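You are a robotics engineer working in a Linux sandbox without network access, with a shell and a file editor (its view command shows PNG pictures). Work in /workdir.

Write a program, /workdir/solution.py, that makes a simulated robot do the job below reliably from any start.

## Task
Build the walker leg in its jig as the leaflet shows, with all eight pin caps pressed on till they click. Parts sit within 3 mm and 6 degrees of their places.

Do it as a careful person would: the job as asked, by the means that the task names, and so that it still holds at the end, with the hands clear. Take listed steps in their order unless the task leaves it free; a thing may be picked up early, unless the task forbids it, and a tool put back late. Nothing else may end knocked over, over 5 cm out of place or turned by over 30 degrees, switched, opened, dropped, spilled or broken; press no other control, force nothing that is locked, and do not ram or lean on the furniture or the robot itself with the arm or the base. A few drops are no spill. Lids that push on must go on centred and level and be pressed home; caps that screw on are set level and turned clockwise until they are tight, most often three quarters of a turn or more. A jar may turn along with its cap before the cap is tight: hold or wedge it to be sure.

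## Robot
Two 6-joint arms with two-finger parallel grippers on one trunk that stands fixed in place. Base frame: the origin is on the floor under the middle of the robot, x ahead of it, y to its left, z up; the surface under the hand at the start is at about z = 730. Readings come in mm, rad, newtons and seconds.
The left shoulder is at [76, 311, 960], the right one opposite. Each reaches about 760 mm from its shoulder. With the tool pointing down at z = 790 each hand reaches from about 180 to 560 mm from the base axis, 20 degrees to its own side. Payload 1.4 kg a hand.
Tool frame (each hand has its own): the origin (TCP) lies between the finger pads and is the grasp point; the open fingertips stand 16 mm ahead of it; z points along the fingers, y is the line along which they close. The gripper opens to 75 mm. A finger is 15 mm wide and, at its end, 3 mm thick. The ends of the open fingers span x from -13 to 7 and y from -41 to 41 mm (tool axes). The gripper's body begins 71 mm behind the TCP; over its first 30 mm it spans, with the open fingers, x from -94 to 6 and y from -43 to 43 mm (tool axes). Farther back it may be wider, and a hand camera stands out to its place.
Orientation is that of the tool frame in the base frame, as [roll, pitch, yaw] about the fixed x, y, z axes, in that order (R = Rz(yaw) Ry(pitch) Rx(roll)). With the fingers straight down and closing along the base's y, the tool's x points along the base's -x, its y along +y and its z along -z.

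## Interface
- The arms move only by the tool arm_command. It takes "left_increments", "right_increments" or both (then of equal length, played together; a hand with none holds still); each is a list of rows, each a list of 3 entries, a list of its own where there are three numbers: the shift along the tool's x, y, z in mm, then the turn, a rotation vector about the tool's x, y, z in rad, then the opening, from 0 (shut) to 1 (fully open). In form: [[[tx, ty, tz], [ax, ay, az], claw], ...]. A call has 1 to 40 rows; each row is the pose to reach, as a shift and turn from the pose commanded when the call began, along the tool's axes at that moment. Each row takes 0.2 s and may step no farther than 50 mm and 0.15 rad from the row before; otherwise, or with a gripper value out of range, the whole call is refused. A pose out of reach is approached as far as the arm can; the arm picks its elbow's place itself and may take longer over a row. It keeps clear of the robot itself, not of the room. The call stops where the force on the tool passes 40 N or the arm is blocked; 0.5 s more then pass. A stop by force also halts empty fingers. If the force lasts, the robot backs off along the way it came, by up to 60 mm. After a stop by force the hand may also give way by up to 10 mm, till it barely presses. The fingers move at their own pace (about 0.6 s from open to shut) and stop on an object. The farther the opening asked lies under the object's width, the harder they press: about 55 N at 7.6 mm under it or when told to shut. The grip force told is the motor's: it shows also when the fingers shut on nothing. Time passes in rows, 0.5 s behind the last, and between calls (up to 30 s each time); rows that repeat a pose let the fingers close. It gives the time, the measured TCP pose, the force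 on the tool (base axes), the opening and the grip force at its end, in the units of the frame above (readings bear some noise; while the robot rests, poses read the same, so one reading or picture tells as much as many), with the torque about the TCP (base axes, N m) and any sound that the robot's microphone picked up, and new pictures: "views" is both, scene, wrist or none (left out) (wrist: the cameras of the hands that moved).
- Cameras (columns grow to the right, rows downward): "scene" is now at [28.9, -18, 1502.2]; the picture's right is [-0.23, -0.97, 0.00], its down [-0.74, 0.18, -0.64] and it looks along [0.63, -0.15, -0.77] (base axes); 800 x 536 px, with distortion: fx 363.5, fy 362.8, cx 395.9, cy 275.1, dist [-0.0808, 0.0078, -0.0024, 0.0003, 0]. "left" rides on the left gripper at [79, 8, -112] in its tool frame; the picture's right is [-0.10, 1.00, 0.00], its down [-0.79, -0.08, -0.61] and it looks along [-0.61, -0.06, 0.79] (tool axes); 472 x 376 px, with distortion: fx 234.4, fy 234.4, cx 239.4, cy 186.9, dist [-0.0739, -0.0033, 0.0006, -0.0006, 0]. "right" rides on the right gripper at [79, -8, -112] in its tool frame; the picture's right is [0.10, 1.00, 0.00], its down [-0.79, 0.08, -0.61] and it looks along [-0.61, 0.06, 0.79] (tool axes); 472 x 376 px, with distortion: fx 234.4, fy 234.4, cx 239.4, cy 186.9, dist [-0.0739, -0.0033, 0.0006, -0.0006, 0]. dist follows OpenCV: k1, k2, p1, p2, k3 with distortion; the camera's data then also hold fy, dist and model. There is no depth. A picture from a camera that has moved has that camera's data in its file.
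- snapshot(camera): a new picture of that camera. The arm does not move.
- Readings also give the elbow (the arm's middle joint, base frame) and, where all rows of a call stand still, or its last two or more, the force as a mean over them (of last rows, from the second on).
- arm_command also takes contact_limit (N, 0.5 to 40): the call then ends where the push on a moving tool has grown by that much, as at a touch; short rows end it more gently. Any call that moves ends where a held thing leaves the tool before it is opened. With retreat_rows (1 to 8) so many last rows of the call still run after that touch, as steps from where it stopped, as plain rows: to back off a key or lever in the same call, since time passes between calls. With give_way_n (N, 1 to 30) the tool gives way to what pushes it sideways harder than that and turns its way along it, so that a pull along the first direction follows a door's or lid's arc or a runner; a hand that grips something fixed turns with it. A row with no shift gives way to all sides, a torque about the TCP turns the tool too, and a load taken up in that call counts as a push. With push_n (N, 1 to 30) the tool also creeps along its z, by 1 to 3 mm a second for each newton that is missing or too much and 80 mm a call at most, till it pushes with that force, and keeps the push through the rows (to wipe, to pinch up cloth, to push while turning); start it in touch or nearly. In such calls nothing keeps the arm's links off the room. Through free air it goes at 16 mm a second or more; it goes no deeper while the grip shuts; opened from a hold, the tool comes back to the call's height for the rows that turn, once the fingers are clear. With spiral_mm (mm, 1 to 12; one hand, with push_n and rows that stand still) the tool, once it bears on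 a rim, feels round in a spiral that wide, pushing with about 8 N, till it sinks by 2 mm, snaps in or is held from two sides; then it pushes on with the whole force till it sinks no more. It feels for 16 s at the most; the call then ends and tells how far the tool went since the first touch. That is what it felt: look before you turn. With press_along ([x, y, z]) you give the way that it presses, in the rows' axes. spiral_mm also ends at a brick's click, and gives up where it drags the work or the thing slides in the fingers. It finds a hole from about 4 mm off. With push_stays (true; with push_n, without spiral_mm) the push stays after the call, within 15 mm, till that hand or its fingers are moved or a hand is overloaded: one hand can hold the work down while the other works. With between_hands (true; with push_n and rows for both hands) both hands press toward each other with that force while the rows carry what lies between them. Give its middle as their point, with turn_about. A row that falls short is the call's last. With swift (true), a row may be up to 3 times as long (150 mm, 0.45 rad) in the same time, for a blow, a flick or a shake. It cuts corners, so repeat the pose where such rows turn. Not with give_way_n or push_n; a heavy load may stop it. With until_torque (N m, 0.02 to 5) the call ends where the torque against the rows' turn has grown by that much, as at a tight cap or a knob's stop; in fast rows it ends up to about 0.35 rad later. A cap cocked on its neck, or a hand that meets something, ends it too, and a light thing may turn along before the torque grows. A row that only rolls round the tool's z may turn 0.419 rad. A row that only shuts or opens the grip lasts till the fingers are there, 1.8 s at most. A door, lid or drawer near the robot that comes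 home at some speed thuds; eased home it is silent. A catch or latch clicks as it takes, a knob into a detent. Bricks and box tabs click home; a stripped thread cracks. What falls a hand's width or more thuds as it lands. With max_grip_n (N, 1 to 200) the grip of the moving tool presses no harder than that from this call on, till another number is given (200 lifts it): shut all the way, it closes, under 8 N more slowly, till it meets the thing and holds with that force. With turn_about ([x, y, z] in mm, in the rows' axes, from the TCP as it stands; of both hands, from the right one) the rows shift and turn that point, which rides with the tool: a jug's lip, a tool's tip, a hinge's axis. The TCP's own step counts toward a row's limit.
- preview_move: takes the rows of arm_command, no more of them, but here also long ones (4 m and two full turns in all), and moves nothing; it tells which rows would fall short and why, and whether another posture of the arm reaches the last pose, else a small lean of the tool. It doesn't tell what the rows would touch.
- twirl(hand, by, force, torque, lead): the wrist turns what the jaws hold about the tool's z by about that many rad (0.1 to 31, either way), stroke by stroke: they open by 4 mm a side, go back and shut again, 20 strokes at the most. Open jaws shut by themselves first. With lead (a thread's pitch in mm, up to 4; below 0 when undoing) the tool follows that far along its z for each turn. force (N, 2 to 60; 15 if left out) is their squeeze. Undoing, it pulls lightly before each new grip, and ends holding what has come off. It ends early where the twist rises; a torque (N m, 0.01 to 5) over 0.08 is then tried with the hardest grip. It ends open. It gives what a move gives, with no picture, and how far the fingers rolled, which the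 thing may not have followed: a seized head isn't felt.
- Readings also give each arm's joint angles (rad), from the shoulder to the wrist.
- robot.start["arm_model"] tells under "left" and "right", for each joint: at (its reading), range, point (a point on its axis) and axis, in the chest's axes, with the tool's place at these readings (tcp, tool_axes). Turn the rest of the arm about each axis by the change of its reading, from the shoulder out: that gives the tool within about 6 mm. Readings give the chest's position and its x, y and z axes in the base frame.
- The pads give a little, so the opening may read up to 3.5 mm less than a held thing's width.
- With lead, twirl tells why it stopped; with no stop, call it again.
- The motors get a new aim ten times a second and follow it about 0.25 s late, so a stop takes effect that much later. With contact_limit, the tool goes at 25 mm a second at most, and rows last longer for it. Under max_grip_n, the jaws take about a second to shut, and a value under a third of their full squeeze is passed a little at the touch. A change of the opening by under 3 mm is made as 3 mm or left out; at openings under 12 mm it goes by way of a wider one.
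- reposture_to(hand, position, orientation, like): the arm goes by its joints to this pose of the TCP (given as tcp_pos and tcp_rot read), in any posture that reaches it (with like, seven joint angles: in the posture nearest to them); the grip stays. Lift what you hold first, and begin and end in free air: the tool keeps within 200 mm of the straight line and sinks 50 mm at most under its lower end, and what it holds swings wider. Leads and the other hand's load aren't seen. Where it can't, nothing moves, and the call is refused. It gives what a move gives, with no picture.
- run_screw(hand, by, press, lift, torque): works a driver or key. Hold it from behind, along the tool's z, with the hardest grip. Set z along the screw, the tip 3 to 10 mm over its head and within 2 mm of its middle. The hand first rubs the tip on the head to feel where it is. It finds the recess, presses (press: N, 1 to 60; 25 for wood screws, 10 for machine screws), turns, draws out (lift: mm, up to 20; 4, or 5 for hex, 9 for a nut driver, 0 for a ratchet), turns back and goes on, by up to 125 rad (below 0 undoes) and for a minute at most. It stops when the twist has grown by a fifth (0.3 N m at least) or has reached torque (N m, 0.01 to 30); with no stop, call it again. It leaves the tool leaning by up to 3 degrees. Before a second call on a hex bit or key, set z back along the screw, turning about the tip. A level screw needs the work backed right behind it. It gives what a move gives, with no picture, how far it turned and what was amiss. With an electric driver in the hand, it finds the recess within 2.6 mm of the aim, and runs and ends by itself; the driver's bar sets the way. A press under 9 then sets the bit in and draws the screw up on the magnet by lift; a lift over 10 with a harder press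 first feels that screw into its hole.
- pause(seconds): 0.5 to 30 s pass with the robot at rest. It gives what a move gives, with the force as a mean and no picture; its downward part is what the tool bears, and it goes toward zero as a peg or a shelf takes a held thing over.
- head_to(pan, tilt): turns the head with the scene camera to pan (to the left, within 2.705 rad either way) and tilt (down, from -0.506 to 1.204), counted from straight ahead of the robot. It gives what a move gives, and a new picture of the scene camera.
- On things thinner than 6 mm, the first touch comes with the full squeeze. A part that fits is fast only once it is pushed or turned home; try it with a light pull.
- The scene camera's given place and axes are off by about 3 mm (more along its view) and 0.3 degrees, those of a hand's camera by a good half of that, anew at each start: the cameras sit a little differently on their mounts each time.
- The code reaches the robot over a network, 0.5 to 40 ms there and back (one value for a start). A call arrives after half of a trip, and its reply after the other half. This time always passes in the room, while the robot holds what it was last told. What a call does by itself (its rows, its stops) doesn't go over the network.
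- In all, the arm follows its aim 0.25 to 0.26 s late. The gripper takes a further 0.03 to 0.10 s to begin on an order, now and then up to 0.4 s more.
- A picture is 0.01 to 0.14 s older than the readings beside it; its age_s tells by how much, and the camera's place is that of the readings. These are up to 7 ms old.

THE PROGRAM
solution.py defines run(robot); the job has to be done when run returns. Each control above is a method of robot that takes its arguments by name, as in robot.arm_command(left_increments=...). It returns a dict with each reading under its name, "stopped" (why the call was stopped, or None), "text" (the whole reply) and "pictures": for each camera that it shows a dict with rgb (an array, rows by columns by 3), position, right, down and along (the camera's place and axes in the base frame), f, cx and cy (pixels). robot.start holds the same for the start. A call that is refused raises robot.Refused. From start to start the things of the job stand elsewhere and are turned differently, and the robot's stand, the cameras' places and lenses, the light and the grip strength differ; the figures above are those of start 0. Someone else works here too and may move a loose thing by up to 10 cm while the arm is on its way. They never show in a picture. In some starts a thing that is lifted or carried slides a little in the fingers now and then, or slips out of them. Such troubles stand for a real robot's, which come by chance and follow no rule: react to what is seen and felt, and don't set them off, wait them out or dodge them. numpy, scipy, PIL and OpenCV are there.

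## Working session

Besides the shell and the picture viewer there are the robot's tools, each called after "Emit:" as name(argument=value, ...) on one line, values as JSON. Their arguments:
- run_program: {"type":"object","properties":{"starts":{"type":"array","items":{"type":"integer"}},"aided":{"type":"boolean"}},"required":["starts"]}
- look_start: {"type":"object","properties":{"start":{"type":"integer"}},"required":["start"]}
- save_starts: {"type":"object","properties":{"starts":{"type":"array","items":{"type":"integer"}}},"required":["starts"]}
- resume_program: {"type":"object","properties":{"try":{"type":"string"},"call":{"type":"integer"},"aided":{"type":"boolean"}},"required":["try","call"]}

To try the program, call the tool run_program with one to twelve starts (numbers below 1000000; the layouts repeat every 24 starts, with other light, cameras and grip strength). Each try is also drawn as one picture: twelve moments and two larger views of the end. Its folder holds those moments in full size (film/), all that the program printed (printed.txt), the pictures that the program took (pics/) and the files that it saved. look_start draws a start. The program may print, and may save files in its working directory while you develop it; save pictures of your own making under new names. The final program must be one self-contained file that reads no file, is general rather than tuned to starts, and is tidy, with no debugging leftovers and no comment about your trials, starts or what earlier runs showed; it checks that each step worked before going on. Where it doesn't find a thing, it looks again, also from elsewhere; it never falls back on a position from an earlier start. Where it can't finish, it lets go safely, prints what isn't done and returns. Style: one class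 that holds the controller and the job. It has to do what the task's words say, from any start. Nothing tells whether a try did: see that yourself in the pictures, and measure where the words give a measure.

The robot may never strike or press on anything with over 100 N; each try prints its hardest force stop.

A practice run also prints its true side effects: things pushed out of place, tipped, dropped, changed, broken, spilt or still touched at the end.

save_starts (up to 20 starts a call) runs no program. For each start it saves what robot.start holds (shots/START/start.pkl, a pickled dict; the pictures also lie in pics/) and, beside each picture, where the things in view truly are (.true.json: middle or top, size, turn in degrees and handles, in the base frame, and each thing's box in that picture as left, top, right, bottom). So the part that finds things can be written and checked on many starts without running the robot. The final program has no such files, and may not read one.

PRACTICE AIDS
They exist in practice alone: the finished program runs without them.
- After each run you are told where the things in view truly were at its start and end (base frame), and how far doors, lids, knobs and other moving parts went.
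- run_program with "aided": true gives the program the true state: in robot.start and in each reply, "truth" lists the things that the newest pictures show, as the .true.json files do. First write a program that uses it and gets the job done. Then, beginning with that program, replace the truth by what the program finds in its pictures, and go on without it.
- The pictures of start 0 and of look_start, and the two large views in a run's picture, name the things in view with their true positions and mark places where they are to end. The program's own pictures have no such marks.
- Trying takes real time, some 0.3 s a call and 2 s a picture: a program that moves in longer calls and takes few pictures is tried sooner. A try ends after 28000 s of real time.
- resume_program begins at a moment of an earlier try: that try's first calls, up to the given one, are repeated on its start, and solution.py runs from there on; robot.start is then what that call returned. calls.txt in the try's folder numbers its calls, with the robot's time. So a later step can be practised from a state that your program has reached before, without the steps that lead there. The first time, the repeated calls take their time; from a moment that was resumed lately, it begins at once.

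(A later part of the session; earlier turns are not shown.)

```bash
cd /workdir && cat src/30_vision.py src/40_plan.py
```

```text
# ---------------------------------------------------------------- fitting shapes to pictures

SIGHT = unit(np.array([-0.36, 0, 0.93]))  # a line of sight that passes the fingers, in the tool's axes


def heightened(rgb):
    """The picture with more contrast between grey and green, for dark parts differ from the board in little else."""
    green = cv2.GaussianBlur(np.float32(rgb) @ np.float32([-0.5, 1, -0.5]), (0, 0), 0.6)
    return rgb + np.clip(green, -6, 26)[..., None] * np.float32([-0.6, 1.2, -0.6])


def make_view(picture):
    """A picture with its camera's data; 'free' marks the pixels that may be used."""
    U, _, V = np.linalg.svd(np.c_[picture['right'], picture['down'], picture['along']])
    rgb = np.ascontiguousarray(picture['rgb'], np.uint8)
    free = np.zeros(rgb.shape[:2], bool)
    free[3:-3, 3:-3] = True
    return Record(rgb=rgb, image=heightened(rgb), free=free, T=pose(picture['position'], U @ V), maps=None,
                  f=np.array([picture['f'], picture.get('fy', picture['f'])]), c=np.array([picture['cx'], picture['cy']]),
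                  dist=np.array(picture.get('dist', np.zeros(5)), float))


def project(view, points):
    p = (points - view.T[:3, 3]) @ view.T[:3, :3]
    x, y = np.moveaxis(np.clip(p[..., :2] / np.maximum(p[..., 2:], 1e-3), -5, 5), -1, 0)
    r = np.minimum(x * x + y * y, 2.2)
    k1, k2, p1, p2, k3 = view.dist
    g = 1 + r * (k1 + r * (k2 + r * k3))
    return np.stack([x * g + 2 * p1 * x * y + p2 * (r + 2 * x * x), y * g + p1 * (r + 2 * y * y) + 2 * p2 * x * y], -1) * view.f + view.c


def rays(view, pixels):
    K = np.array([[view.f[0], 0, view.c[0]], [0, view.f[1], view.c[1]], [0, 0, 1]])
    a = cv2.undistortPoints(np.asarray(pixels, float).reshape(-1, 1, 2), K, view.dist)[:, 0]
    return unit(np.c_[a, np.ones(len(a))]) @ view.T[:3, :3].T


def on_plane(view, pixels, z):
    d = rays(view, pixels)
    return view.T[:3, 3] + d * ((z - view.T[2, 3]) / np.minimum(d[:, 2], -0.02))[:, None]


def at(image, pixels):
    """The image's values at the nearest pixels."""
    u, v = np.moveaxis(np.round(pixels).astype(int), -1, 0)
    return image[np.clip(v, 0, image.shape[0] - 1), np.clip(u, 0, image.shape[1] - 1)]


def fill(image, polygon, value=1):
    cv2.fillPoly(image, [np.round(np.clip(polygon, -4000, 4000) * 16).astype(np.int32)], value, shift=4)


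def convex(points):
    return cv2.convexHull(np.asarray(points, np.float32))[:, 0]


def disc(radius):
    return cv2.getStructuringElement(cv2.MORPH_ELLIPSE, (2 * radius + 1, 2 * radius + 1))


def mask_hand(view, tool, width, margin):
    """Takes the fingers and the gripper's body out of a hand camera's free pixels."""
    mask = np.zeros(view.free.shape, np.uint8)
    for side in (0, 1):
        for (x0, z0), (x1, z1) in zip(FINGER[2:], FINGER[3:]):
            piece = fingers(width, np.array([(7, z0), (x0, z0), (x1, z1), (7, z1)])).reshape(2, -1, 3)[side]
            fill(mask, convex(project(view, apply(tool, piece))))
    fill(mask, convex(project(view, apply(tool, grid([-94, 7], [-66, 0, 66], [-66, -150])))))
    view.free &= cv2.dilate(mask, disc(margin)) == 0


def hidden(body, points, eye):
    """Which of the points the body hides from the eye (all in the body's frame)."""
    far = norm(eye - points)
    D = (eye - points) / far[:, None]
    rise = np.where(np.abs(D[:, 2]) < 1e-6, 1e-6, D[:, 2])
    out = np.zeros(len(points), bool)
    for A, B, bottom, top in body.walls:
        t0, t1 = (bottom + 0.05 - points[:, 2]) / rise, (top - 0.05 - points[:, 2]) / rise
        enter, leave = np.maximum(np.minimum(t0, t1), 0.6), np.minimum(np.maximum(t0, t1), far)
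        c = (A.min(0) + A.max(0)) / 2
        miss = np.abs(D[:, 0] * (c[1] - points[:, 1]) - D[:, 1] * (c[0] - points[:, 0]))
        k = np.flatnonzero((leave > enter) & (miss <= norm(A - c).max() * norm(D[:, :2])) & ~out)
        if not len(k):
            continue
        p, d = points[k, :2], D[k, :2]
        n = np.c_[-d[:, 1], d[:, 0]]
        a, b = (n @ ends.T - (n * p).sum(1)[:, None] for ends in (A, B))
        i, j = np.nonzero((a > 0) != (b > 0))
        crossing = A[j] + (B[j] - A[j]) * (a[i, j] / (a[i, j] - b[i, j]))[:, None]
        t = ((crossing - p[i]) * d[i]).sum(1) / (d[i] ** 2).sum(1)
        before = np.bincount(i, t < enter[k][i], len(k))
        within = np.bincount(i, (t >= enter[k][i]) & (t <= leave[k][i]), len(k))
        out[k] = (before % 2 == 1) | (within > 0)
    return out


def seen_edges(view, bodies, others=()):
    """The edge samples of the bodies, each a (shape, pose), that the camera sees past them and the others."""
    rows = []
    for body, T in bodies:
        to_eye = apply(inv(T), [view.T[:3, 3]]) - body.points
        left, right = (body.left * to_eye).sum(1) > 0, (body.right * to_eye).sum(1) > 0
        k = (left != right) | (left & right & body.sharp)
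        rows.append(np.c_[apply(T, body.points[k]), body.tangents[k] @ T[:3, :3].T, body.weights[k],
                          np.where(left[k], body.tones[k, 0], body.tones[k, 1])])
    edges = np.vstack(rows)
    edges = edges[((edges[:, :3] - view.T[:3, 3]) @ view.T[:3, 2] > 20) & at(view.free, project(view, edges[:, :3]))]
    for body, T in [*bodies, *others]:
        edges = edges[~hidden(body, apply(inv(T), edges[:, :3]), apply(inv(T), [view.T[:3, 3]])[0])]
    return edges


def trace(view, edges, motion):
    """Moved edge samples: their places, pixels, normals in the picture and weights."""
    points = apply(motion, edges[:, :3])
    pixels = project(view, points)
    t = project(view, points + 0.1 * edges[:, 3:6] @ motion[:3, :3].T) - pixels
    return points, pixels, unit(np.c_[-t[:, 1], t[:, 0]]), edges[:, 6] * np.minimum(1, 15 * norm(t))


def find_edges(view, pixels, normals, reach, tones):
    """Offset along the normal and strength of the likeliest edge near each pixel."""
    s = np.arange(-np.ceil(reach) - 2, np.ceil(reach) + 2.1, 0.5)
    line = (pixels[:, None] + s[:, None] * normals[:, None]).astype(np.float32)
    aside = np.c_[normals[:, 1], -normals[:, 0]].astype(np.float32)[:, None]
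    profile = sum(cv2.remap(view.image, line + a * aside, None, cv2.INTER_CUBIC, borderMode=cv2.BORDER_REPLICATE) for a in (-1, 0, 1)) / 3
    slope = (profile[:, 3:] + profile[:, 2:-1] / 2 - profile[:, 1:-2] / 2 - profile[:, :-3]) / 1.75
    g, s = norm(slope), (s[3:] + s[:-3]) / 2
    peak = (g[:, 1:-1] >= g[:, :-2]) & (g[:, 1:-1] > g[:, 2:]) & (slope[:, 1:-1].sum(2) * tones[:, None] >= 0)
    score = peak * np.sqrt(np.maximum(g[:, 1:-1] - 3, 0)) * np.exp(-0.5 * (s[1:-1] / (0.7 * reach)) ** 2)
    i, j = np.arange(len(g)), score.argmax(1) + 1
    offset = s[j] + 0.25 * (g[i, j - 1] - g[i, j + 1]) / np.minimum(g[i, j - 1] - 2 * g[i, j] + g[i, j + 1], -1e-6)
    before, after = profile[i, j - 1].mean(1), profile[i, j + 4].mean(1)
    offset -= 0.35 * (before - after) / (before + after + 1)  # bright areas bleed into dark ones
    found = score[i, j - 1] > 0
    return offset * found, g[i, j] * found


def belief(shift, turn, axes=np.eye(3)):
    """Information on a nudge, from its spreads along and about the given axes."""
    A = np.kron(np.eye(2), axes)
    return A @ np.diag(np.r_[np.broadcast_to(shift, 3), np.broadcast_to(turn, 3)] ** -2.0) @ A.T


FINE, COARSE = (3, 2, 2, 1.5, 1.5), (8, 6, 5, 4, 3, 2, 2, 1.5, 1.5)


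def fit(view, bodies, T, prior, reaches=FINE, others=(), start=None):
    """Fits a rigid group of (shape, pose in the group) to the picture's edges, held to T by the prior.

    Gives the pose, the share of its edges that were found there, their number and the information won.
    """
    expected, T = T, T if start is None else start
    for i, reach in enumerate(reaches):
        if i % 3 == 0:
            edges, back = seen_edges(view, [(body, T @ inner) for body, inner in bodies], others), inv(T)
        if len(edges) < 8:
            return Record(T=T, score=0.0, all_round=0.0, count=0.0, info=prior)
        points, pixels, normals, weights = trace(view, edges, T @ back)
        offset, strength = find_edges(view, pixels, normals, reach, edges[:, 7])
        G = np.stack([((project(view, points + 0.1 * axis) - pixels) * normals).sum(1) * 10 for axis in (X, Y, Z)], 1)
        J = np.c_[G, np.cross(points - T[:3, 3], G)]
        trust, step, pull = weights * strength ** 2 / (strength ** 2 + 150), np.zeros(6), prior @ gap(T, expected)
        for _ in range(3):
            w = trust / (1 + ((offset - J @ step) / (0.25 * reach)) ** 2)
            info = J.T @ (J * w[:, None]) + prior
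            step = np.linalg.solve(info, J.T @ (w * offset) + pull)
        T = nudged(T, step)
    hits = trust * np.exp(-0.5 * ((offset - J @ step) / 0.6) ** 2)
    outward = normals * np.sign((normals * (pixels - pixels.mean(0))).sum(1))[:, None]
    side = np.round(np.arctan2(outward[:, 1], outward[:, 0]) * 3 / np.pi).astype(int) % 6
    evenly = 1 / (np.bincount(side, weights)[side] + 4)
    return Record(T=T, score=hits.sum() / weights.sum(), all_round=hits @ evenly / (weights @ evenly), count=weights.sum(), info=info)


def slide(view, bodies, T, reach):
    """The pose, swung about the camera, whose edges best meet the picture's within so many pixels; and how well."""
    if view.maps is None:
        smooth = cv2.GaussianBlur(view.image, (0, 0), 0.8)
        gx, gy = cv2.Sobel(smooth, -1, 1, 0) / 8, cv2.Sobel(smooth, -1, 0, 1) / 8
        g = [norm(gx * np.cos(a) + gy * np.sin(a)) for a in np.arange(8) * np.pi / 8]
        g = [np.maximum(g[i] - g[i - 4], 0) ** 2 for i in range(8)]
        view.maps = np.pad([cv2.GaussianBlur(np.float32(e / (e + 60) * view.free), (0, 0), 1.0) for e in g], ((0, 0), (60, 60), (60, 60)))
    edges = seen_edges(view, [(body, T @ inner) for body, inner in bodies])
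    if len(edges) < 8:
        return T, 0.0
    _, pixels, normals, weights = trace(view, edges, np.eye(4))
    bins = np.round(np.arctan2(normals[:, 1], normals[:, 0]) * 8 / np.pi).astype(int) % 8
    votes = sum(w * view.maps[b, v - reach:v + reach + 1, u - reach:u + reach + 1]
                for b, (u, v), w in zip(bins, pixels.round().astype(int) + 60, weights))
    middle = np.average(pixels, 0, weights)
    a, b = rays(view, [middle, middle + np.unravel_index(votes.argmax(), votes.shape)[::-1] - reach])
    eye = view.T[:3, 3]
    return pose(eye, rot(np.cross(a, b))) @ pose(-eye) @ T, votes.max() / weights.sum()


# ---------------------------------------------------------------- how the parts can be held and laid down

PAD = np.array([1.0, 0.0, 11.0])


def inside(body, points, margin):
    """Which points (any array of them, in the body's frame) lie over the margin deep in the body."""
    hit = np.zeros(points.shape[:-1], bool)
    for corners in body.corners:
        plan, bottom, top = np.zeros((480, 480), np.uint8), corners[0, 2], corners[-1, 2]
        fill(plan, corners[:len(corners) // 2, :2] * 4 + 240)
        plan = cv2.erode(plan, disc(round(4 * margin)))
        hit |= (at(plan, points[..., :2] * 4 + 240) > 0) & (points[..., 2] > bottom + margin) & (points[..., 2] < top - margin)
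    return hit


def pinches(body, axis, low, high, centre, penalty=0.0):
    """Tool poses in a part's frame that close along an axis on the box from low to high, with a cost for each."""
    low, high, a = np.array(low, float), np.array(high, float), np.eye(3)[axis]
    width = (high - low) @ a
    low, high = low + a * width / 2, high - a * width / 2
    middle, half = (low + high) / 2, (high - low) / 2
    face = middle + grid(*[np.linspace(-h, h, int(min(2 * h, 40)) + 1) for h in half])
    spots = middle + grid(*[np.linspace(-h, h, 2 * int(h / 1.5) + 1) if h < 9.5 else np.linspace(-h, h, 7) * min(0.9, 18 / h) for h in half])
    base = np.c_[np.cross(a, np.roll(a, 1)), a, np.roll(a, 1)]
    R = np.vstack([about(axis, np.arange(48) * np.pi / 24) @ base @ about(2, flip) for flip in (0, np.pi)])
    G = pose(spots[:, None] - R @ PAD, R).reshape(-1, 4, 4)
    p = apply(inv(G), face)
    touch = (p[..., 2] < 16) & (p[..., 2] > -12) & (p[..., 0] < 7) & (p[..., 0] > -4.5 - 0.85 * (16 - p[..., 2]))
    area = touch.mean(1) * np.prod(np.delete(high - low, axis))
    lever = touch @ face / np.maximum(touch.sum(1), 1)[:, None] - centre
    ample = min(150, 0.75 * np.prod(np.delete(high - low, axis)))
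    cost = penalty + 4 * np.maximum(1 - area / ample, 0) ** 2 + (norm(lever - np.outer(lever @ a, a)) / 16) ** 2
    keep = area > 0.25 * ample
    keep[keep] = ~inside(body, apply(G[keep], fingers(width + 1, along(FINGER[:5], 3))), 0.25).any(1)
    return G[keep], np.full(keep.sum(), width), cost[keep]


def resting(body, R):
    """The pose of a body turned by R with its lowest point on the ground and its middle over the origin."""
    p = body.hull @ R.T
    return pose(-np.r_[(p.min(0) + p.max(0))[:2] / 2, p[:, 2].min()], R)


def kind_of(name, centre, boxes, symmetries=(np.eye(3),), lays=(np.eye(3),), sides=(), topples=()):
    """All that is known of a kind of part.

    boxes: where it can be pinched; lays: the attitudes it may be put down in; sides: others that it may be found in;
    topples: further leans from which it falls into the first of these.
    """
    body, centre = SHAPES[name], np.array(centre, float)
    grasps, widths, costs = (np.concatenate(a) for a in zip(*[pinches(body, *box[:3], centre, *box[3:]) for box in boxes]))
    leans = [(np.eye(3), 0.0)] + [(R, 3.0) for R in topples]
    return Record(name=name, body=body, centre=centre, grasps=grasps, widths=widths, costs=costs,
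                  radius=norm(body.hull[:, :2]).max(), rests=[resting(body, R) for R in (*lays, *sides)],
                  symmetries=np.array([pose(centre, R) @ pose(-centre) for R in symmetries]),
                  lays=[(resting(body, lean @ R), resting(body, R), cost) for R in lays for lean, cost in leans])


def catalogue():
    quarter, half, upright = np.pi / 2, np.pi, np.eye(3)
    ends = [about(0, half)] + [about(axis, a) for axis in (0, 1) for a in (-quarter, quarter)]
    tips = [about(axis, a) for axis in (0, 1) for a in (-0.25, 0.25)]
    kinds = [
        kind_of('hip', (0.5, 0, 8), [(0, (-24.5, -17, 0), (24.5, 17, 16)), (1, (-15, -27, 0), (24, 27, 16))], sides=ends, topples=tips),
        kind_of('knee', (0, 0, 8), [(0, (-26, -20, 0), (26, 20, 16)), (1, (-20, -27, 0), (20, 27, 16))],
                (upright, about(2, half)), sides=ends, topples=tips),
        kind_of('foot', (0, -8, 8), [(0, (-20, -36, 0), (20, -20, 16), 0.3), (0, (-20, -5, 0), (20, 11, 16)),
                                     (1, (-17, -39.5, 0), (1, 14.5, 16))], sides=ends, topples=tips),
        kind_of('sole', (3, -3, 8), [(0, (-9, -22, 0), (9, -4, 16)), (0, (0.4, -2, 0), (9, 24, 16), 0.5),
                                     (1, (-9, -23, 0), (-2, -3, 16), 2), (2, (0.4, -20, 0), (9, 14, 16), 1)],
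                lays=(upright, about(1, quarter)), sides=(about(0, half), about(0, -0.21) @ about(1, -quarter)), topples=tips[2:]),
        kind_of('cap', (0, 0, 6), [(1, (-3, -7, 1.5), (3, 7, 12)), (2, (-5, -5, 0), (5, 5, 12), 2)], about(2, np.arange(24) * half / 12),
                lays=(upright, about(1, quarter)), topples=[about(1, a) for a in (-0.3, 0.3)])]
    for name in ('thigh', 'shin'):
        kinds.append(kind_of(name, (0, 0, 4), [(1, (-34, -7, 0), (34, 7, 8)), (2, (-30, -7, 0), (30, 7, 8), 1)],
                             [upright] + [about(axis, half) for axis in range(3)],
                             sides=(about(0, quarter),), topples=[about(0, a) for a in (-0.85, 0.85)] + tips[2:]))
    return {kind.name: kind for kind in kinds}


# ---------------------------------------------------------------- room for the hand

def relief_pixels(points):
    return points[..., :2] + [0, 750]


def relief_of(patches):
    """Maps of the height of what stands on the table, from (outline, height) patches, with wider and wider margins."""
    heights = np.full((1500, 950), TABLE, np.float32)
    for ring, height in sorted(patches, key=lambda patch: patch[1]):
        fill(heights, relief_pixels(ring), float(height))
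    return Record(sharp=cv2.dilate(heights, disc(1)), near=cv2.dilate(heights, disc(4)), blunt=cv2.dilate(heights, np.ones((19, 19), np.uint8)))


def patches_of(body, T):
    if T[2, 2] > 0.995:
        return [(p, p[:, 2].max()) for p in (apply(T, c[len(c) // 2:]) for c in body.corners)]
    return [(convex(p[:, :2]), p[:, 2].max()) for p in (apply(T, c) for c in body.corners)]


def headroom(heights, points):
    ground = at(heights, relief_pixels(points)) if np.ndim(heights) else heights
    return (points[..., 2] - ground).min(-1)


def finger_points(T, width, outline):
    sides = np.repeat([-0.5, 0.5], 2 * len(outline))[:, None]
    return apply(T, fingers(0, outline)) + sides * (np.minimum(width, OPEN)[..., None] * T[..., :3, 1])[..., None, :]


def hand_room(relief, T, width):
    """Height of the fingertips, and of the rest of the hand, over what lies below them."""
    return (headroom(relief.sharp, finger_points(T, width, FINGER_END)),
            np.minimum(headroom(relief.blunt, finger_points(T, width, FINGER_ROOT)), headroom(relief.blunt, apply(T, HAND_BODY))))


def cramped(relief, T, width):
    """Whether fingertips that are a few mm out of place could land on something."""
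    return headroom(relief.near, finger_points(T, width, FINGER_END)) < -1


FLAT = Record(sharp=0.0, near=0.0, blunt=0.0)
TIGHT_PLAY, AMPLE_PLAY = 11.0, 18.0  # by how much more than a part's width the fingers open


def room_cost(relief, T, width, slack=0.0):
    """Cost of the closeness of a hand to the things around while it opens from a width; slack is room that is granted."""
    tips, body = np.minimum(hand_room(relief, T, width), hand_room(relief, T, width + TIGHT_PLAY)) + slack
    cost = (np.maximum(2.5 - tips, 0) / 1.5) ** 2 + (np.maximum(14 - body, 0) / 7) ** 2
    cost += sum(cramped(relief, shifted(T, slack * Z), width + play) for play in (TIGHT_PLAY, AMPLE_PLAY))
    return np.where((tips > 0.5) & (body > 3.5), cost, np.inf)


def posture_cost(side, error, T, rise, care=1.0):
    """Cost of the postures that tool poses call for, there and so much higher; infinite where there is none."""
    cost = np.full(T.shape[:-2], np.inf)
    down = T[..., 2, 2] < -0.5
    T = T[down]
    q, above = joints_for(side, T, error, TYPICAL_LOAD), joints_for(side, shifted(T, rise * Z), error, TYPICAL_LOAD)
    margin, trunk = np.minimum(reach_margin(q), reach_margin(above) + 0.02), trunk_gap(T)
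    price = (care * (2.5 * np.arccos(np.minimum(-T[:, 2, 2], 1)) ** 2 + (np.maximum(1.1 - q[:, 2], 0) / 0.5) ** 2)
             + (np.maximum(0.2 - margin, 0) / 0.12) ** 2 + (np.maximum(35 - trunk, 0) / 20) ** 2 + (np.maximum(q[:, 2] - 2.55, 0) / 0.2) ** 2)
    cost[down] = np.where((margin > 0.035) & (trunk > -5), price, np.inf)
    return cost


TYPICAL_LOAD = np.array([0, 1.05, 0.45, 0.03, 0, 0])
REGRASP_COST = 6.0


def cheapest_of_each_turn(grasps, costs):
    order = np.argsort(costs)[:np.isfinite(costs).sum()]
    return order[np.sort(np.unique(np.round(grasps[order, :3, 1:3].reshape(-1, 6), 3) + 0.0, axis=0, return_index=True)[1])][:40]


def seats_of_leg():
    """Each part's seat in the jig's frame, in the leaflet's order."""
    seats = [(name, pose((*SEATS[name], POCKET_FLOOR))) for name in ('hip', 'knee', 'foot', 'sole')]
    pins = np.vstack([np.add(PINS[name], SEATS[name]) for name in ('hip', 'knee', 'foot')])
    for name, i in (('thigh', 0), ('thigh', 1), ('shin', 4), ('shin', 5)):
        dx, dy = pins[i + 2] - pins[i]
        seats.append((name, pose((*(pins[i] + pins[i + 2]) / 2, BLOCK_TOP), about(2, np.arctan2(dy, dx)))))
    seats += [('cap', pose((*pin, LINK_TOP))) for pin in pins]
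    return [Record(name=name, T=T, filled=False, tried=[]) for name, T in seats]
```

```bash
cd /workdir && cat src/45_survey.py src/55_entry.py src/60_arms.py
```

```text
# ---------------------------------------------------------------- finding things on the table

CELL = 2.0
CELLS = grid(np.arange(130, 860, CELL), np.arange(-750, 750, CELL)).reshape(-1, 750, 2)
HUES = {'knee': (0.36, 0.17), 'foot': (0.08, 0.14), 'thigh': (-0.38, 0.17), 'shin': (np.pi, 0.4)}
CREDIBLE = {'hip': 0.52, 'knee': 0.52, 'foot': 0.5, 'sole': 0.36, 'thigh': 0.38, 'shin': 0.38, 'cap': 0.38}
FOOTPRINTS = {'hip': (42, 42), 'knee': (42, 42), 'foot': (54, 30), 'sole': (70, 10), 'thigh': (76, 9), 'shin': (90, 9)}


def tints(rgb):
    """Brightness, greenness and warmth of colours, on a logarithmic scale."""
    return np.log(np.float32(rgb) + 8) @ np.float32([(1 / 3, -0.5, 1), (1 / 3, 1, 0), (1 / 3, -0.5, -1)])


def ramp(value, low, high):
    return np.clip((value - low) / (high - low), 0, 1)


def likeness(tint, name):
    """How well tints agree with the colour of a kind of part."""
    vivid = norm(tint[..., 1:])
    if name not in HUES:
        return ramp(vivid, 0.45, 0.25)
    hue, spread = HUES[name]
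    off = np.angle((tint[..., 2] + 1j * tint[..., 1]) * np.exp(-1j * hue))
    return ramp(vivid, 0.3, 0.7) * np.exp(-0.5 * (off / spread) ** 2)


def greenness(tint):
    return ramp(tint[..., 1], 0.07, 0.14) * (np.abs(tint[..., 2]) < 0.4)


def window(board, xy, reach):
    """Cells about a place, in rows along the board's sides."""
    u, v = (np.arange(-r, r + 1, CELL) for r in np.broadcast_to(reach, 2))
    return (xy + grid(u, v) @ board[:2, :2].T).reshape(len(u), len(v), 2)


def from_above(view, cells, z):
    """The picture's tints over the cells at a height, which cells it shows, and their pixels."""
    points = np.dstack([cells, np.full(cells.shape[:2], z)])
    pixels = np.float32(project(view, points))
    shown = at(view.free, pixels) & (unit(points - view.T[:3, 3]) @ view.T[:3, 2] > 0.58)
    return tints(cv2.remap(view.rgb, pixels, None, cv2.INTER_LINEAR)), shown, pixels


def beyond(T, size, xy):
    """How far places lie beyond the sides of a rectangle about a pose, along each of its axes."""
    return np.abs((xy - T[:2, 3]) @ T[:2, :2]) - np.divide(size, 2)


def stencil(size, yaw):
    reach = np.ceil(norm(np.array(size)) / 2 / CELL) * CELL
    line = np.arange(-reach, reach + 1, CELL)
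    return np.float32(ramp(-beyond(pose(R=about(2, yaw)), size, grid(line, line)), -CELL / 2, CELL / 2).prod(-1)).reshape(len(line), -1)


def best_rectangle(weights, size, z):
    """The pose of the rectangle that covers the most weight, and the mean weight under it."""
    def best(yaws):
        sums = [cv2.filter2D(np.float32(weights), -1, stencil(size, yaw), borderType=cv2.BORDER_CONSTANT) for yaw in yaws]
        k = np.argmax([s.max() for s in sums])
        return yaws[k], sums[k]

    yaw, sums = best(best(np.arange(0, np.pi, np.pi / 18))[0] + np.linspace(-0.1, 0.1, 17))
    return pose((*CELLS[sums > sums.max() - 0.5].mean(0), z), about(2, yaw)), sums.max() * CELL ** 2 / np.prod(size)


def levelled(T, z):
    return pose((*T[:2, 3], z), about(2, np.arctan2(T[1, 0], T[0, 0])))


def find_board(view):
    tint, shown, _ = from_above(view, CELLS, BOARD)
    board, share = best_rectangle((greenness(tint) - 0.3) * shown, BOARD_SIZE, BOARD)
    return board if share > 0.15 else None


def find_jig(view, board, built):
    """The jig's pose as the head camera shows it, or None."""
    tint, shown, _ = from_above(view, CELLS, BOARD + 10)
    weights = np.where((beyond(board, BOARD_SIZE, CELLS).max(-1) < 0) & shown, 0.6 - greenness(tint), 0)
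    T, share = best_rectangle(weights, JIG_SIZE, BOARD)
    prior = belief((5, 5, 0.3), (0.002, 0.002, 0.03))
    found = max((fit(view, built, T @ pose(R=about(2, yaw)), prior, (3, 3) + FINE) for yaw in (0, np.pi)), key=lambda f: f.score)
    return levelled(found.T, BOARD) if share > 0.25 and found.score > 0.2 else None


def silhouette(view, bodies, grow=0):
    """The pixels that the bodies, each a (shape, pose), cover."""
    mask = np.zeros(view.free.shape, np.uint8)
    for body, T in bodies:
        for corners in body.corners:
            lower, upper = np.split(project(view, apply(T, corners)), 2)
            for polygon in (lower, upper, *np.stack([lower, upper, np.roll(upper, 1, 0), np.roll(lower, 1, 0)], 1)):
                fill(mask, polygon)
    return (cv2.dilate if grow > 0 else cv2.erode)(mask, disc(abs(grow))) > 0


def oddness(tint, shown):
    """How much each cell differs both from its row and from its column, as the long edges of board and table do not."""
    differences = []
    for axis in (0, 1):
        padded = np.pad(np.where(shown[..., None], tint, np.inf), [(48, 48) if i == axis else (0, 0) for i in range(3)], constant_values=np.inf)
        line = np.sort([np.take(padded, k + np.arange(tint.shape[axis]), axis) for k in range(0, 97, 6)], 0)
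        ground = np.take_along_axis(line, np.isfinite(line).sum(0)[None] // 2 % 17, 0)[0]
        differences.append(norm((tint - ground) * [1, 3, 1]))
    return ramp(np.minimum(*differences), 0.06, 0.22) * shown


def find_leads(view, cells, board, standing, names):
    """Places where a picture suggests loose parts of these kinds, the likeliest first."""
    tint, shown, pixels = from_above(view, cells, BOARD + 7)
    tint = cv2.GaussianBlur(tint, (0, 0), 0.6)
    shown &= ~at(silhouette(view, standing, 2), pixels)
    vivid = cv2.dilate(np.uint8(norm(tint[..., 1:]) > 0.55), disc(3)) > 0
    green = np.float32(greenness(tint) * (shown & ~vivid))[..., None] + 1e-4
    lighter, greener, _ = np.moveaxis(tint - cv2.GaussianBlur(green * tint, (0, 0), 20) / cv2.GaussianBlur(green, (0, 0), 20)[..., None], -1, 0)
    grey = oddness(tint, shown) * ramp(-greener, 0.03, 0.09) * ~vivid if {'hip', 'sole'} & set(names) else 0
    shade = {'hip': grey * ramp(lighter, 0, 0.3), 'sole': grey * ramp(lighter, 0.8, 0.45)}
    leads = []
    for name in names:
        if name == 'cap':
            light = cv2.GaussianBlur(tint[..., 0], (0, 0), 1.2)
            ring = np.sort([np.roll(light, np.round(7.5 * about(2, a)[:2, 0]).astype(int), (0, 1)) for a in np.arange(12) * np.pi / 6], 0)
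            score = (np.minimum(ring[1] - light, 0.7) * 1.4 + 0.1 * (ring[6] - light)) * likeness(cv2.blur(tint, (5, 5)), name)
            score *= ramp(cv2.blur(lighter, (3, 3)), 0.3, -0.1)
        else:
            match, size = np.float32(likeness(tint, name) * shade.get(name, 1) * shown), FOOTPRINTS[name]
            score = np.full(match.shape, -1.0)
            for yaw in np.arange(0, np.pi, np.pi / (4 if size[1] > 20 else 14)):
                core, near, far = (stencil(np.add(size, grow), yaw) for grow in (0, 26, 44))
                core, near, far = ((cv2.filter2D(match, -1, k, borderType=cv2.BORDER_CONSTANT), k.sum()) for k in (core, near, far))
                score = np.maximum(score, core[0] / core[1] - 1.5 * (far[0] - near[0]) / (far[1] - near[1]))
        score = score * shown * ramp(beyond(board, BOARD_SIZE, cells).max(-1), 140, 40)
        peaks = score * (score >= cv2.dilate(score, disc(5)))
        for _ in range(14 if name == 'cap' else 5):
            i = np.unravel_index(peaks.argmax(), peaks.shape)
            if peaks[i] > 0.15:
                leads.append(Record(name=name, xy=cells[i], score=peaks[i]))
            peaks[norm(cells - cells[i]) < (13 if name == 'cap' else 24)] = 0
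    return sorted(leads, key=lambda lead: -lead.score)


def ways_to_lie(kind, R, xy, platforms):
    """How a part turned by R may lie about a place: flat on a platform, flat beside it or tipped over an edge of it.

    A platform is (pose, size, height of its top, height of the ground). Gives attitudes, heights and beliefs.
    """
    for T, size, top, ground in platforms:
        out = beyond(T, size, xy)
        if out.max() < 15:
            yield R, top, belief((6, 6, 1.5), (0.015, 0.015, 0.1))
        if out.max() > -10 and ground == TABLE:
            yield R, ground, belief((6, 6, 1.5), (0.015, 0.015, 0.1))
        for axis in (0, 1):
            away = T[:3, axis] * np.sign((xy - T[:2, 3]) @ T[:2, axis])
            half = np.ptp(kind.body.hull @ R.T @ away) / 2
            if -15 < out[axis] < half + 10 and out[1 - axis] < 15 and half > 10:
                tilt = np.arcsin(min((top - ground) / (half + np.clip(out[axis], 0.1 * half, 0.9 * half)), 0.6))
                yield rot(tilt * np.cross(Z, away)) @ R, ground, belief((6, 6, 2.5), (0.05, 0.12, 0.1), np.c_[away, np.cross(Z, away), Z])


def misfit(kind, T, platforms):
    """By how many mm a part in a pose would sink into a platform or have its weight on the wrong side of an edge."""
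    points, centre = apply(T, kind.body.hull), apply(T, [kind.centre])[0]
    lowest, worst = points[:, 2].min(), 0.0
    for P, size, top, ground in platforms:
        out = beyond(P, size, centre[:2]).max()
        if abs(lowest - top) < 5:
            worst = max(worst, out)
        elif lowest < top:
            worst = max(worst, -out, np.minimum(top - points[:, 2] - 1.5, -beyond(P, size, points[:, :2]).max(1)).max())
    return worst


def in_line(view, T, centre, point):
    """T shifted, at its height, so that the camera sees its centre in line with a point."""
    eye, centre = view.T[:3, 3], apply(T, [centre])[0]
    return shifted(T, eye + (point - eye) * (centre[2] - eye[2]) / (point[2] - eye[2]) - centre)


def board_tint(view, pixel):
    """The tint of the board near a pixel."""
    tint = tints(view.rgb[::4, ::4])
    far = norm(grid(*[np.arange(0, n, 4) for n in view.free.shape])[:, ::-1] - pixel).reshape(tint.shape[:2])
    weights = greenness(tint) * (norm(tint[..., 1:]) < 0.45) / (far + 20) ** 3 + 1e-12
    return np.tensordot(weights, tint, 2) / weights.sum()


def colour_match(view, kind, T):
    """How well the colours within and about a part's outline agree with it."""
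    inner, near, far = (silhouette(view, [(kind.body, T)], grow) & view.free for grow in (-2, 2, 5))
    if not inner.any() or not (far & ~near).any():
        return 0.0
    inner, outer = tints(view.rgb[inner]), tints(view.rgb[far & ~near])
    if kind.name in HUES:
        return ramp(likeness(inner, kind.name).mean() - likeness(outer, kind.name).mean(), 0.1, 0.45)
    lighter, greener, warmer = (inner - board_tint(view, project(view, T[:3, 3]))).T
    if kind.name == 'hip':
        return ramp(np.median(lighter), 0.25, 0.52)
    if kind.name == 'cap':
        return ramp(np.median(lighter), 0.45, 0.18) * ramp(np.median(outer[:, 0]) - np.percentile(inner[:, 0], 15), 0.05, 0.25)
    return (ramp(np.percentile(lighter, 90), 0.9, 0.62) * ramp(np.percentile(greener, 85), -0.03, -0.08)
            * ramp(np.percentile(np.abs(warmer), 70), 0.17, 0.08))


def appraise(view, kind, T, prior, platforms, others, least_colour=0.0):
    """Fits a part near a pose; the fit's merit tells how well edges, colours and support agree."""
    found = fit(view, [(kind.body, np.eye(4))], T, prior, (4, 3) + FINE, others)
    merit = (found.score + found.all_round) / 2 * max(colour_match(view, kind, found.T), least_colour)
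    merit -= 0.03 * max(misfit(kind, found.T, platforms) - 1.5, 0)
    return Record(kind=kind, name=kind.name, T=found.T, xy=apply(found.T, [kind.centre])[0, :2], merit=merit)


def refind(view, thing, spread, others, least_colour=0.0):
    """Fits a part that was seen before and may seem to lie off by about so many mm."""
    kind, cap = thing.kind, thing.name == 'cap'
    prior = belief((spread, spread, 1 if cap else 1.6), (0.012, 0.012, 0.02 * spread))
    swung = slide(view, [(kind.body, np.eye(4))], thing.T, int(3 * spread))[0]
    starts = thing.T, in_line(view, thing.T, kind.centre, apply(swung, [kind.centre])[0])
    return max((appraise(view, kind, T, prior, (), others, least_colour) for T in starts), key=lambda found: found.merit)


def overlap(a, b):
    """Whether two finds claim the same place."""
    return any(cv2.pointPolygonTest(convex(apply(one.T, one.kind.body.hull)[:, :2]), tuple(other.xy), True) > -3 for one, other in ((a, b), (b, a)))


def identify(view, kind, xy, rests, platforms, others):
    """The ways in which a part of a kind may lie about a place, as fits, the likeliest first."""
    fits = []
    for number, rest in enumerate(rests):
        alike = (kind.symmetries[:, :3, :3] @ rest[2, :3] @ rest[2, :3] > 0.999).sum()
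        families = {}
        for yaw in np.arange(0, 2 * np.pi / alike - 1e-6, min(5 / kind.radius, 0.2)):
            for R, level, prior in ways_to_lie(kind, about(2, yaw) @ rest[:3, :3], xy, platforms):
                T = in_line(view, shifted(resting(kind.body, R), (*xy, level)), kind.centre, np.r_[xy, BOARD + 7])
                swung, vote = slide(view, [(kind.body, np.eye(4))], T, 7 if kind.name == 'cap' else 20)
                T = in_line(view, T, kind.centre, apply(swung, [kind.centre])[0])
                families.setdefault((level, R[2] @ rest[2, :3] > 0.999), []).append((vote - 0.01 * misfit(kind, T, platforms), T, prior))
        for family in families.values():
            for _, T, prior in sorted(family, key=lambda guess: -guess[0])[:3]:
                fits.append(appraise(view, kind, T, prior, platforms, others))
                fits[-1].merit -= 0.06 * (number > 0)
    return sorted(fits, key=lambda found: -found.merit)


# ---------------------------------------------------------------- how each part goes into its seat

SOLE_PROUD = 10.0  # the fingers let go of the sole this far over its seat, for the foot is in their way


def corner(x, y, toward=None, lean=None):
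    """A way in for a part without a lead-in.

    The part comes tilted by lean about its lowest corner and off toward the middle of its pocket;
    it is then slid toward the pocket's corner and set level.
    """
    toward = unit(np.sign([x, y, 0.0]) if toward is None else np.array(toward))
    return Record(low=np.array([x, y, 0.0]), toward=toward, lean=0.085 * np.cross(Z, toward) if lean is None else np.array(lean))


STRAIGHT = Record(low=np.zeros(3), toward=np.zeros(3), lean=np.zeros(3))

# depth: how far the part sinks from the first touch; home: how far over its seat it is surely in; push: in newtons.
ENTRIES = {
    'hip': Record(depth=5, home=3.2, push=7, ways=[corner(x, y * side) for x, y in ((-20, 22.5), (24, 26.5)) for side in (-1, 1)]),
    'knee': Record(depth=5, home=3.2, push=7, ways=[corner(x, y) for x in (-24, 24) for y in (-25, 25)]),
    'foot': Record(depth=5, home=3.2, push=7, ways=[corner(-19, -38.5), corner(-19, 13.5)]),
    'sole': Record(depth=16, home=13, push=5, ways=[corner(-9, -3, (-0.8, 1, 0), (-0.1, 0, 0)), corner(-9, -23, (-0.8, -1, 0), (0.1, 0, 0))]),
    'thigh': Record(depth=15, home=5, push=5, ways=[STRAIGHT]),
    'shin': Record(depth=15, home=5, push=5, ways=[STRAIGHT]),
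    'cap': Record(depth=7, home=3.5, push=5, ways=[STRAIGHT]),
}
CLICK_FORCES = (22, 28)


def first_touch(seat, depth, way):
    """The pose in which a part first meets its seat."""
    T = shifted(seat, depth * Z)
    low = apply(T, [way.low])[0]
    return pose(low - 3.2 * seat[:3, :3] @ way.toward, rot(seat[:3, :3] @ way.lean)) @ pose(-low) @ T


class Setback(Exception):
    """A step did not work out; the part has to be looked for again."""


class Missing(Setback):
    """A whole search found no part of the wanted kind."""


class LegBuilder:
    """Controls both arms and does the job."""

    def __init__(self, robot):
        self.robot = robot
        self.arms = [Record(name=name, side=side, error=ERROR_MEAN.copy(), doubt=np.diag(ERROR_SPREAD ** 2), q=None,
                            lag=0.0, trail=np.zeros(6), claw=1.0, held=None, calibrated=False, parked=False)
                     for name, side in (('left', 1), ('right', -1))]
        self.heard = ''
        self.note(robot.start)
        for arm in self.arms:
            arm.aim = arm.q
            arm.mount = inv(forward(arm.side, arm.q)) @ make_view(robot.start['pictures'][arm.name]).T
        self.kinds, self.seats = catalogue(), seats_of_leg()
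        self.built = [(SHAPES['jig'], np.eye(4))]
        self.jig, self.jig_doubt = None, np.zeros(3)
        self.board = self.rough_board = None
        self.bare = np.zeros(CELLS.shape[:2], bool)  # where the board was seen to be empty
        self.loose, self.leads = [], []  # parts that were made out, and places where there may be one
        self.shunned, self.regrasps = [], 0  # tool poses at which a step failed; parts laid down since a seat was filled
        self.upset = set()  # kinds of which a part may lie any way up
        self.busy = None

    # ------------------------------------------------------------ readings

    def note(self, reply):
        """Takes in the readings of a reply."""
        for arm in self.arms:
            read = pose(reply[arm.name + '_tcp_pos'], Rotation.from_euler('xyz', reply[arm.name + '_tcp_rot']).as_matrix())
            q = inverse(arm.side, read)
            moved = np.zeros(6) if arm.q is None else q - arm.q
            arm.lag = np.clip(arm.lag - moved[0], -SHOULDER_PLAY, SHOULDER_PLAY)
            keep = np.ones(30)
            keep[REST] = np.exp(-norm(moved) / 0.5)
            arm.error *= keep
            arm.doubt = arm.doubt * np.outer(keep, keep) + np.diag((1 - keep ** 2) * ERROR_SPREAD ** 2)
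            arm.q, arm.load, arm.width = q, gravity(arm.side, q), reply[arm.name + '_gripper_width']
        self.heard += str(reply.get('heard') or '')
        return reply

    def tool(self, arm, error=None):
        """Where the tool truly is."""
        return true_tool(arm.side, arm.q + np.r_[arm.lag, np.zeros(5)], arm.error if error is None else error, arm.load)

    def camera(self, arm, error=None):
        error = arm.error if error is None else error
        return self.tool(arm, error) @ nudged(arm.mount, error[MOUNT])

    def grip(self, arm):
        """The held part's pose in the tool's frame."""
        return nudged(arm.mount, arm.error[MOUNT]) @ arm.held.seen

    def carried(self, arm):
        return self.camera(arm) @ arm.held.seen

    # ------------------------------------------------------------ moving

    def joints(self, arm, T):
        load = gravity(arm.side, joints_for(arm.side, T, arm.error))
        return joints_for(arm.side, T, arm.error, load) - np.r_[arm.lag, np.zeros(5)]

    def steer(self, arm, T, force=np.zeros(3), point=None):
        """The joint aim that holds the tool at T while it exerts a force at a point."""
        q = self.joints(arm, T)
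        aim = inverse(arm.side, nudged(forward(arm.side, q), arm.trail))
        return aim if point is None else aim + leverage(arm.side, q, point) @ force / STIFFNESS

    def play(self, arm, steps):
        """Moves through the steps, each a joint aim and the least number of rows to get there."""
        aims, arm.parked = [arm.aim], False
        for goal, rows in steps:
            goal = np.clip(goal, LIMITS[0] + 0.004, LIMITS[1] - 0.004)
            path = forward(arm.side, np.linspace(aims[-1], goal, 9))
            strides = np.array([gap(A, B) for A, B in zip(path, path[1:])]) * 8
            need = max(norm(strides[:, :3]).max() / 42, norm(strides[:, 3:]).max() / 0.13, np.abs(goal - aims[-1]).max() / 0.14)
            aims += list(np.linspace(aims[-1], goal, max(rows, int(need) + 1) + 1)[1:])
        aims = np.array(aims[1:])
        while len(aims):
            rows = inv(forward(arm.side, arm.aim)) @ forward(arm.side, aims[:40])
            turns = Rotation.from_matrix(rows[:, :3, :3]).as_rotvec()
            count = np.argmax(np.r_[norm(turns), 4] > 2.8)
            increments = [[T[:3, 3].tolist(), turn.tolist(), float(arm.claw)] for T, turn in zip(rows[:count], turns)]
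            reply = self.note(self.robot.arm_command(**{arm.name + '_increments': increments}, views='none'))
            arm.aim, aims = aims[count - 1], aims[count:]
            if reply['stopped']:
                arm.aim = arm.q
                raise Setback(reply['stopped'])
            if 'out of reach' in reply['text']:
                self.log('OUT OF REACH ' + reply['text'][-300:].replace('\n', ' | '))
                arm.aim = arm.q
                return

    def move(self, arm, T, rows=1):
        arm.trail = np.zeros(6)
        self.play(arm, [(self.joints(arm, T), rows)])

    def lower(self, arm, T, height):
        """Comes down slowly to a height over T, and learns by how much the tool trails its aim."""
        goal = self.steer(arm, nudged(T, height * slant(arm.side, self.as_read(arm, T))))
        far = norm(gap(forward(arm.side, arm.aim), forward(arm.side, goal))[:3])
        brisk = [(goal + (arm.aim - goal) * 9 / far, int(far / 14))] if far > 14 else []
        self.play(arm, brisk + [(goal, 3)])
        arm.trail = gap(forward(arm.side, arm.q), forward(arm.side, arm.aim))

    def hover(self, arm, T, height):
        """Travels to over T and comes down to a height."""
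        self.travel(arm, nudged(T, (height + 17) * slant(arm.side, self.as_read(arm, T))))
        self.lower(arm, T, height)

    def lift(self, arm, height, rows=4):
        """Goes straight up, or as nearly so as the arm reaches."""
        tool = self.tool(arm)
        self.move(arm, shifted(tool, height * unit(Z - tool[2, 1] * tool[:3, 1] * (arm.held is None))), rows)

    def as_read(self, arm, T):
        return forward(arm.side, self.joints(arm, T))

    def set_opening(self, arm, width, rows=3):
        arm.claw = np.clip(width / OPEN, 0, 1)
        self.play(arm, [(arm.aim, rows)])

    def travel(self, arm, T):
        """Goes up as far as need be, across and down to T."""
        def truly(q):
            return stand(arm.side, arm.error) @ forward(arm.side, q + arm.error[OFFSET] + arm.error[SAG] * arm.load)

        end, relief = self.joints(arm, T), self.relief(floor=BOARD + 24)
        q = np.linspace(arm.q, end, int(np.abs(end - arm.q).max() / 0.1) + 2)
        line, lift = truly(q), np.zeros((len(q), 3))
        load = apply(self.grip(arm), arm.held.kind.body.hull) if arm.held else np.zeros((1, 3))
        least = min(20, *trunk_gap(line[[0, -1]]))
        for _ in range(4):
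            poses = truly(q)
            room = np.minimum(np.min(hand_room(relief, poses, arm.width), 0), headroom(relief.blunt, apply(poses, load)))
            want = np.c_[np.maximum(least - trunk_gap(poses), 0), np.zeros(len(q)), np.clip(24 - room, 0, 120)]
            if want.max() < 3:
                break
            lift += cv2.dilate(want, np.ones((5, 1), np.uint8))
            q = np.clip(joints_for(arm.side, shifted(line, lift), arm.error, arm.load), LIMITS[0] + 0.03, LIMITS[1] - 0.03)
        arm.trail = np.zeros(6)
        self.play(arm, [(aim, 1) for aim in (*q[int(lift[0, 2] == 0):], end)])
        if norm(gap(forward(arm.side, arm.q), forward(arm.side, arm.aim))[:3]) > 25:
            arm.aim = arm.q
            raise Setback('the arm did not get there')

    def park(self, arm):
        if not arm.parked:
            self.travel(arm, pose([250, 480 * arm.side, 980], tool_turn(0)))
            arm.parked = True
```

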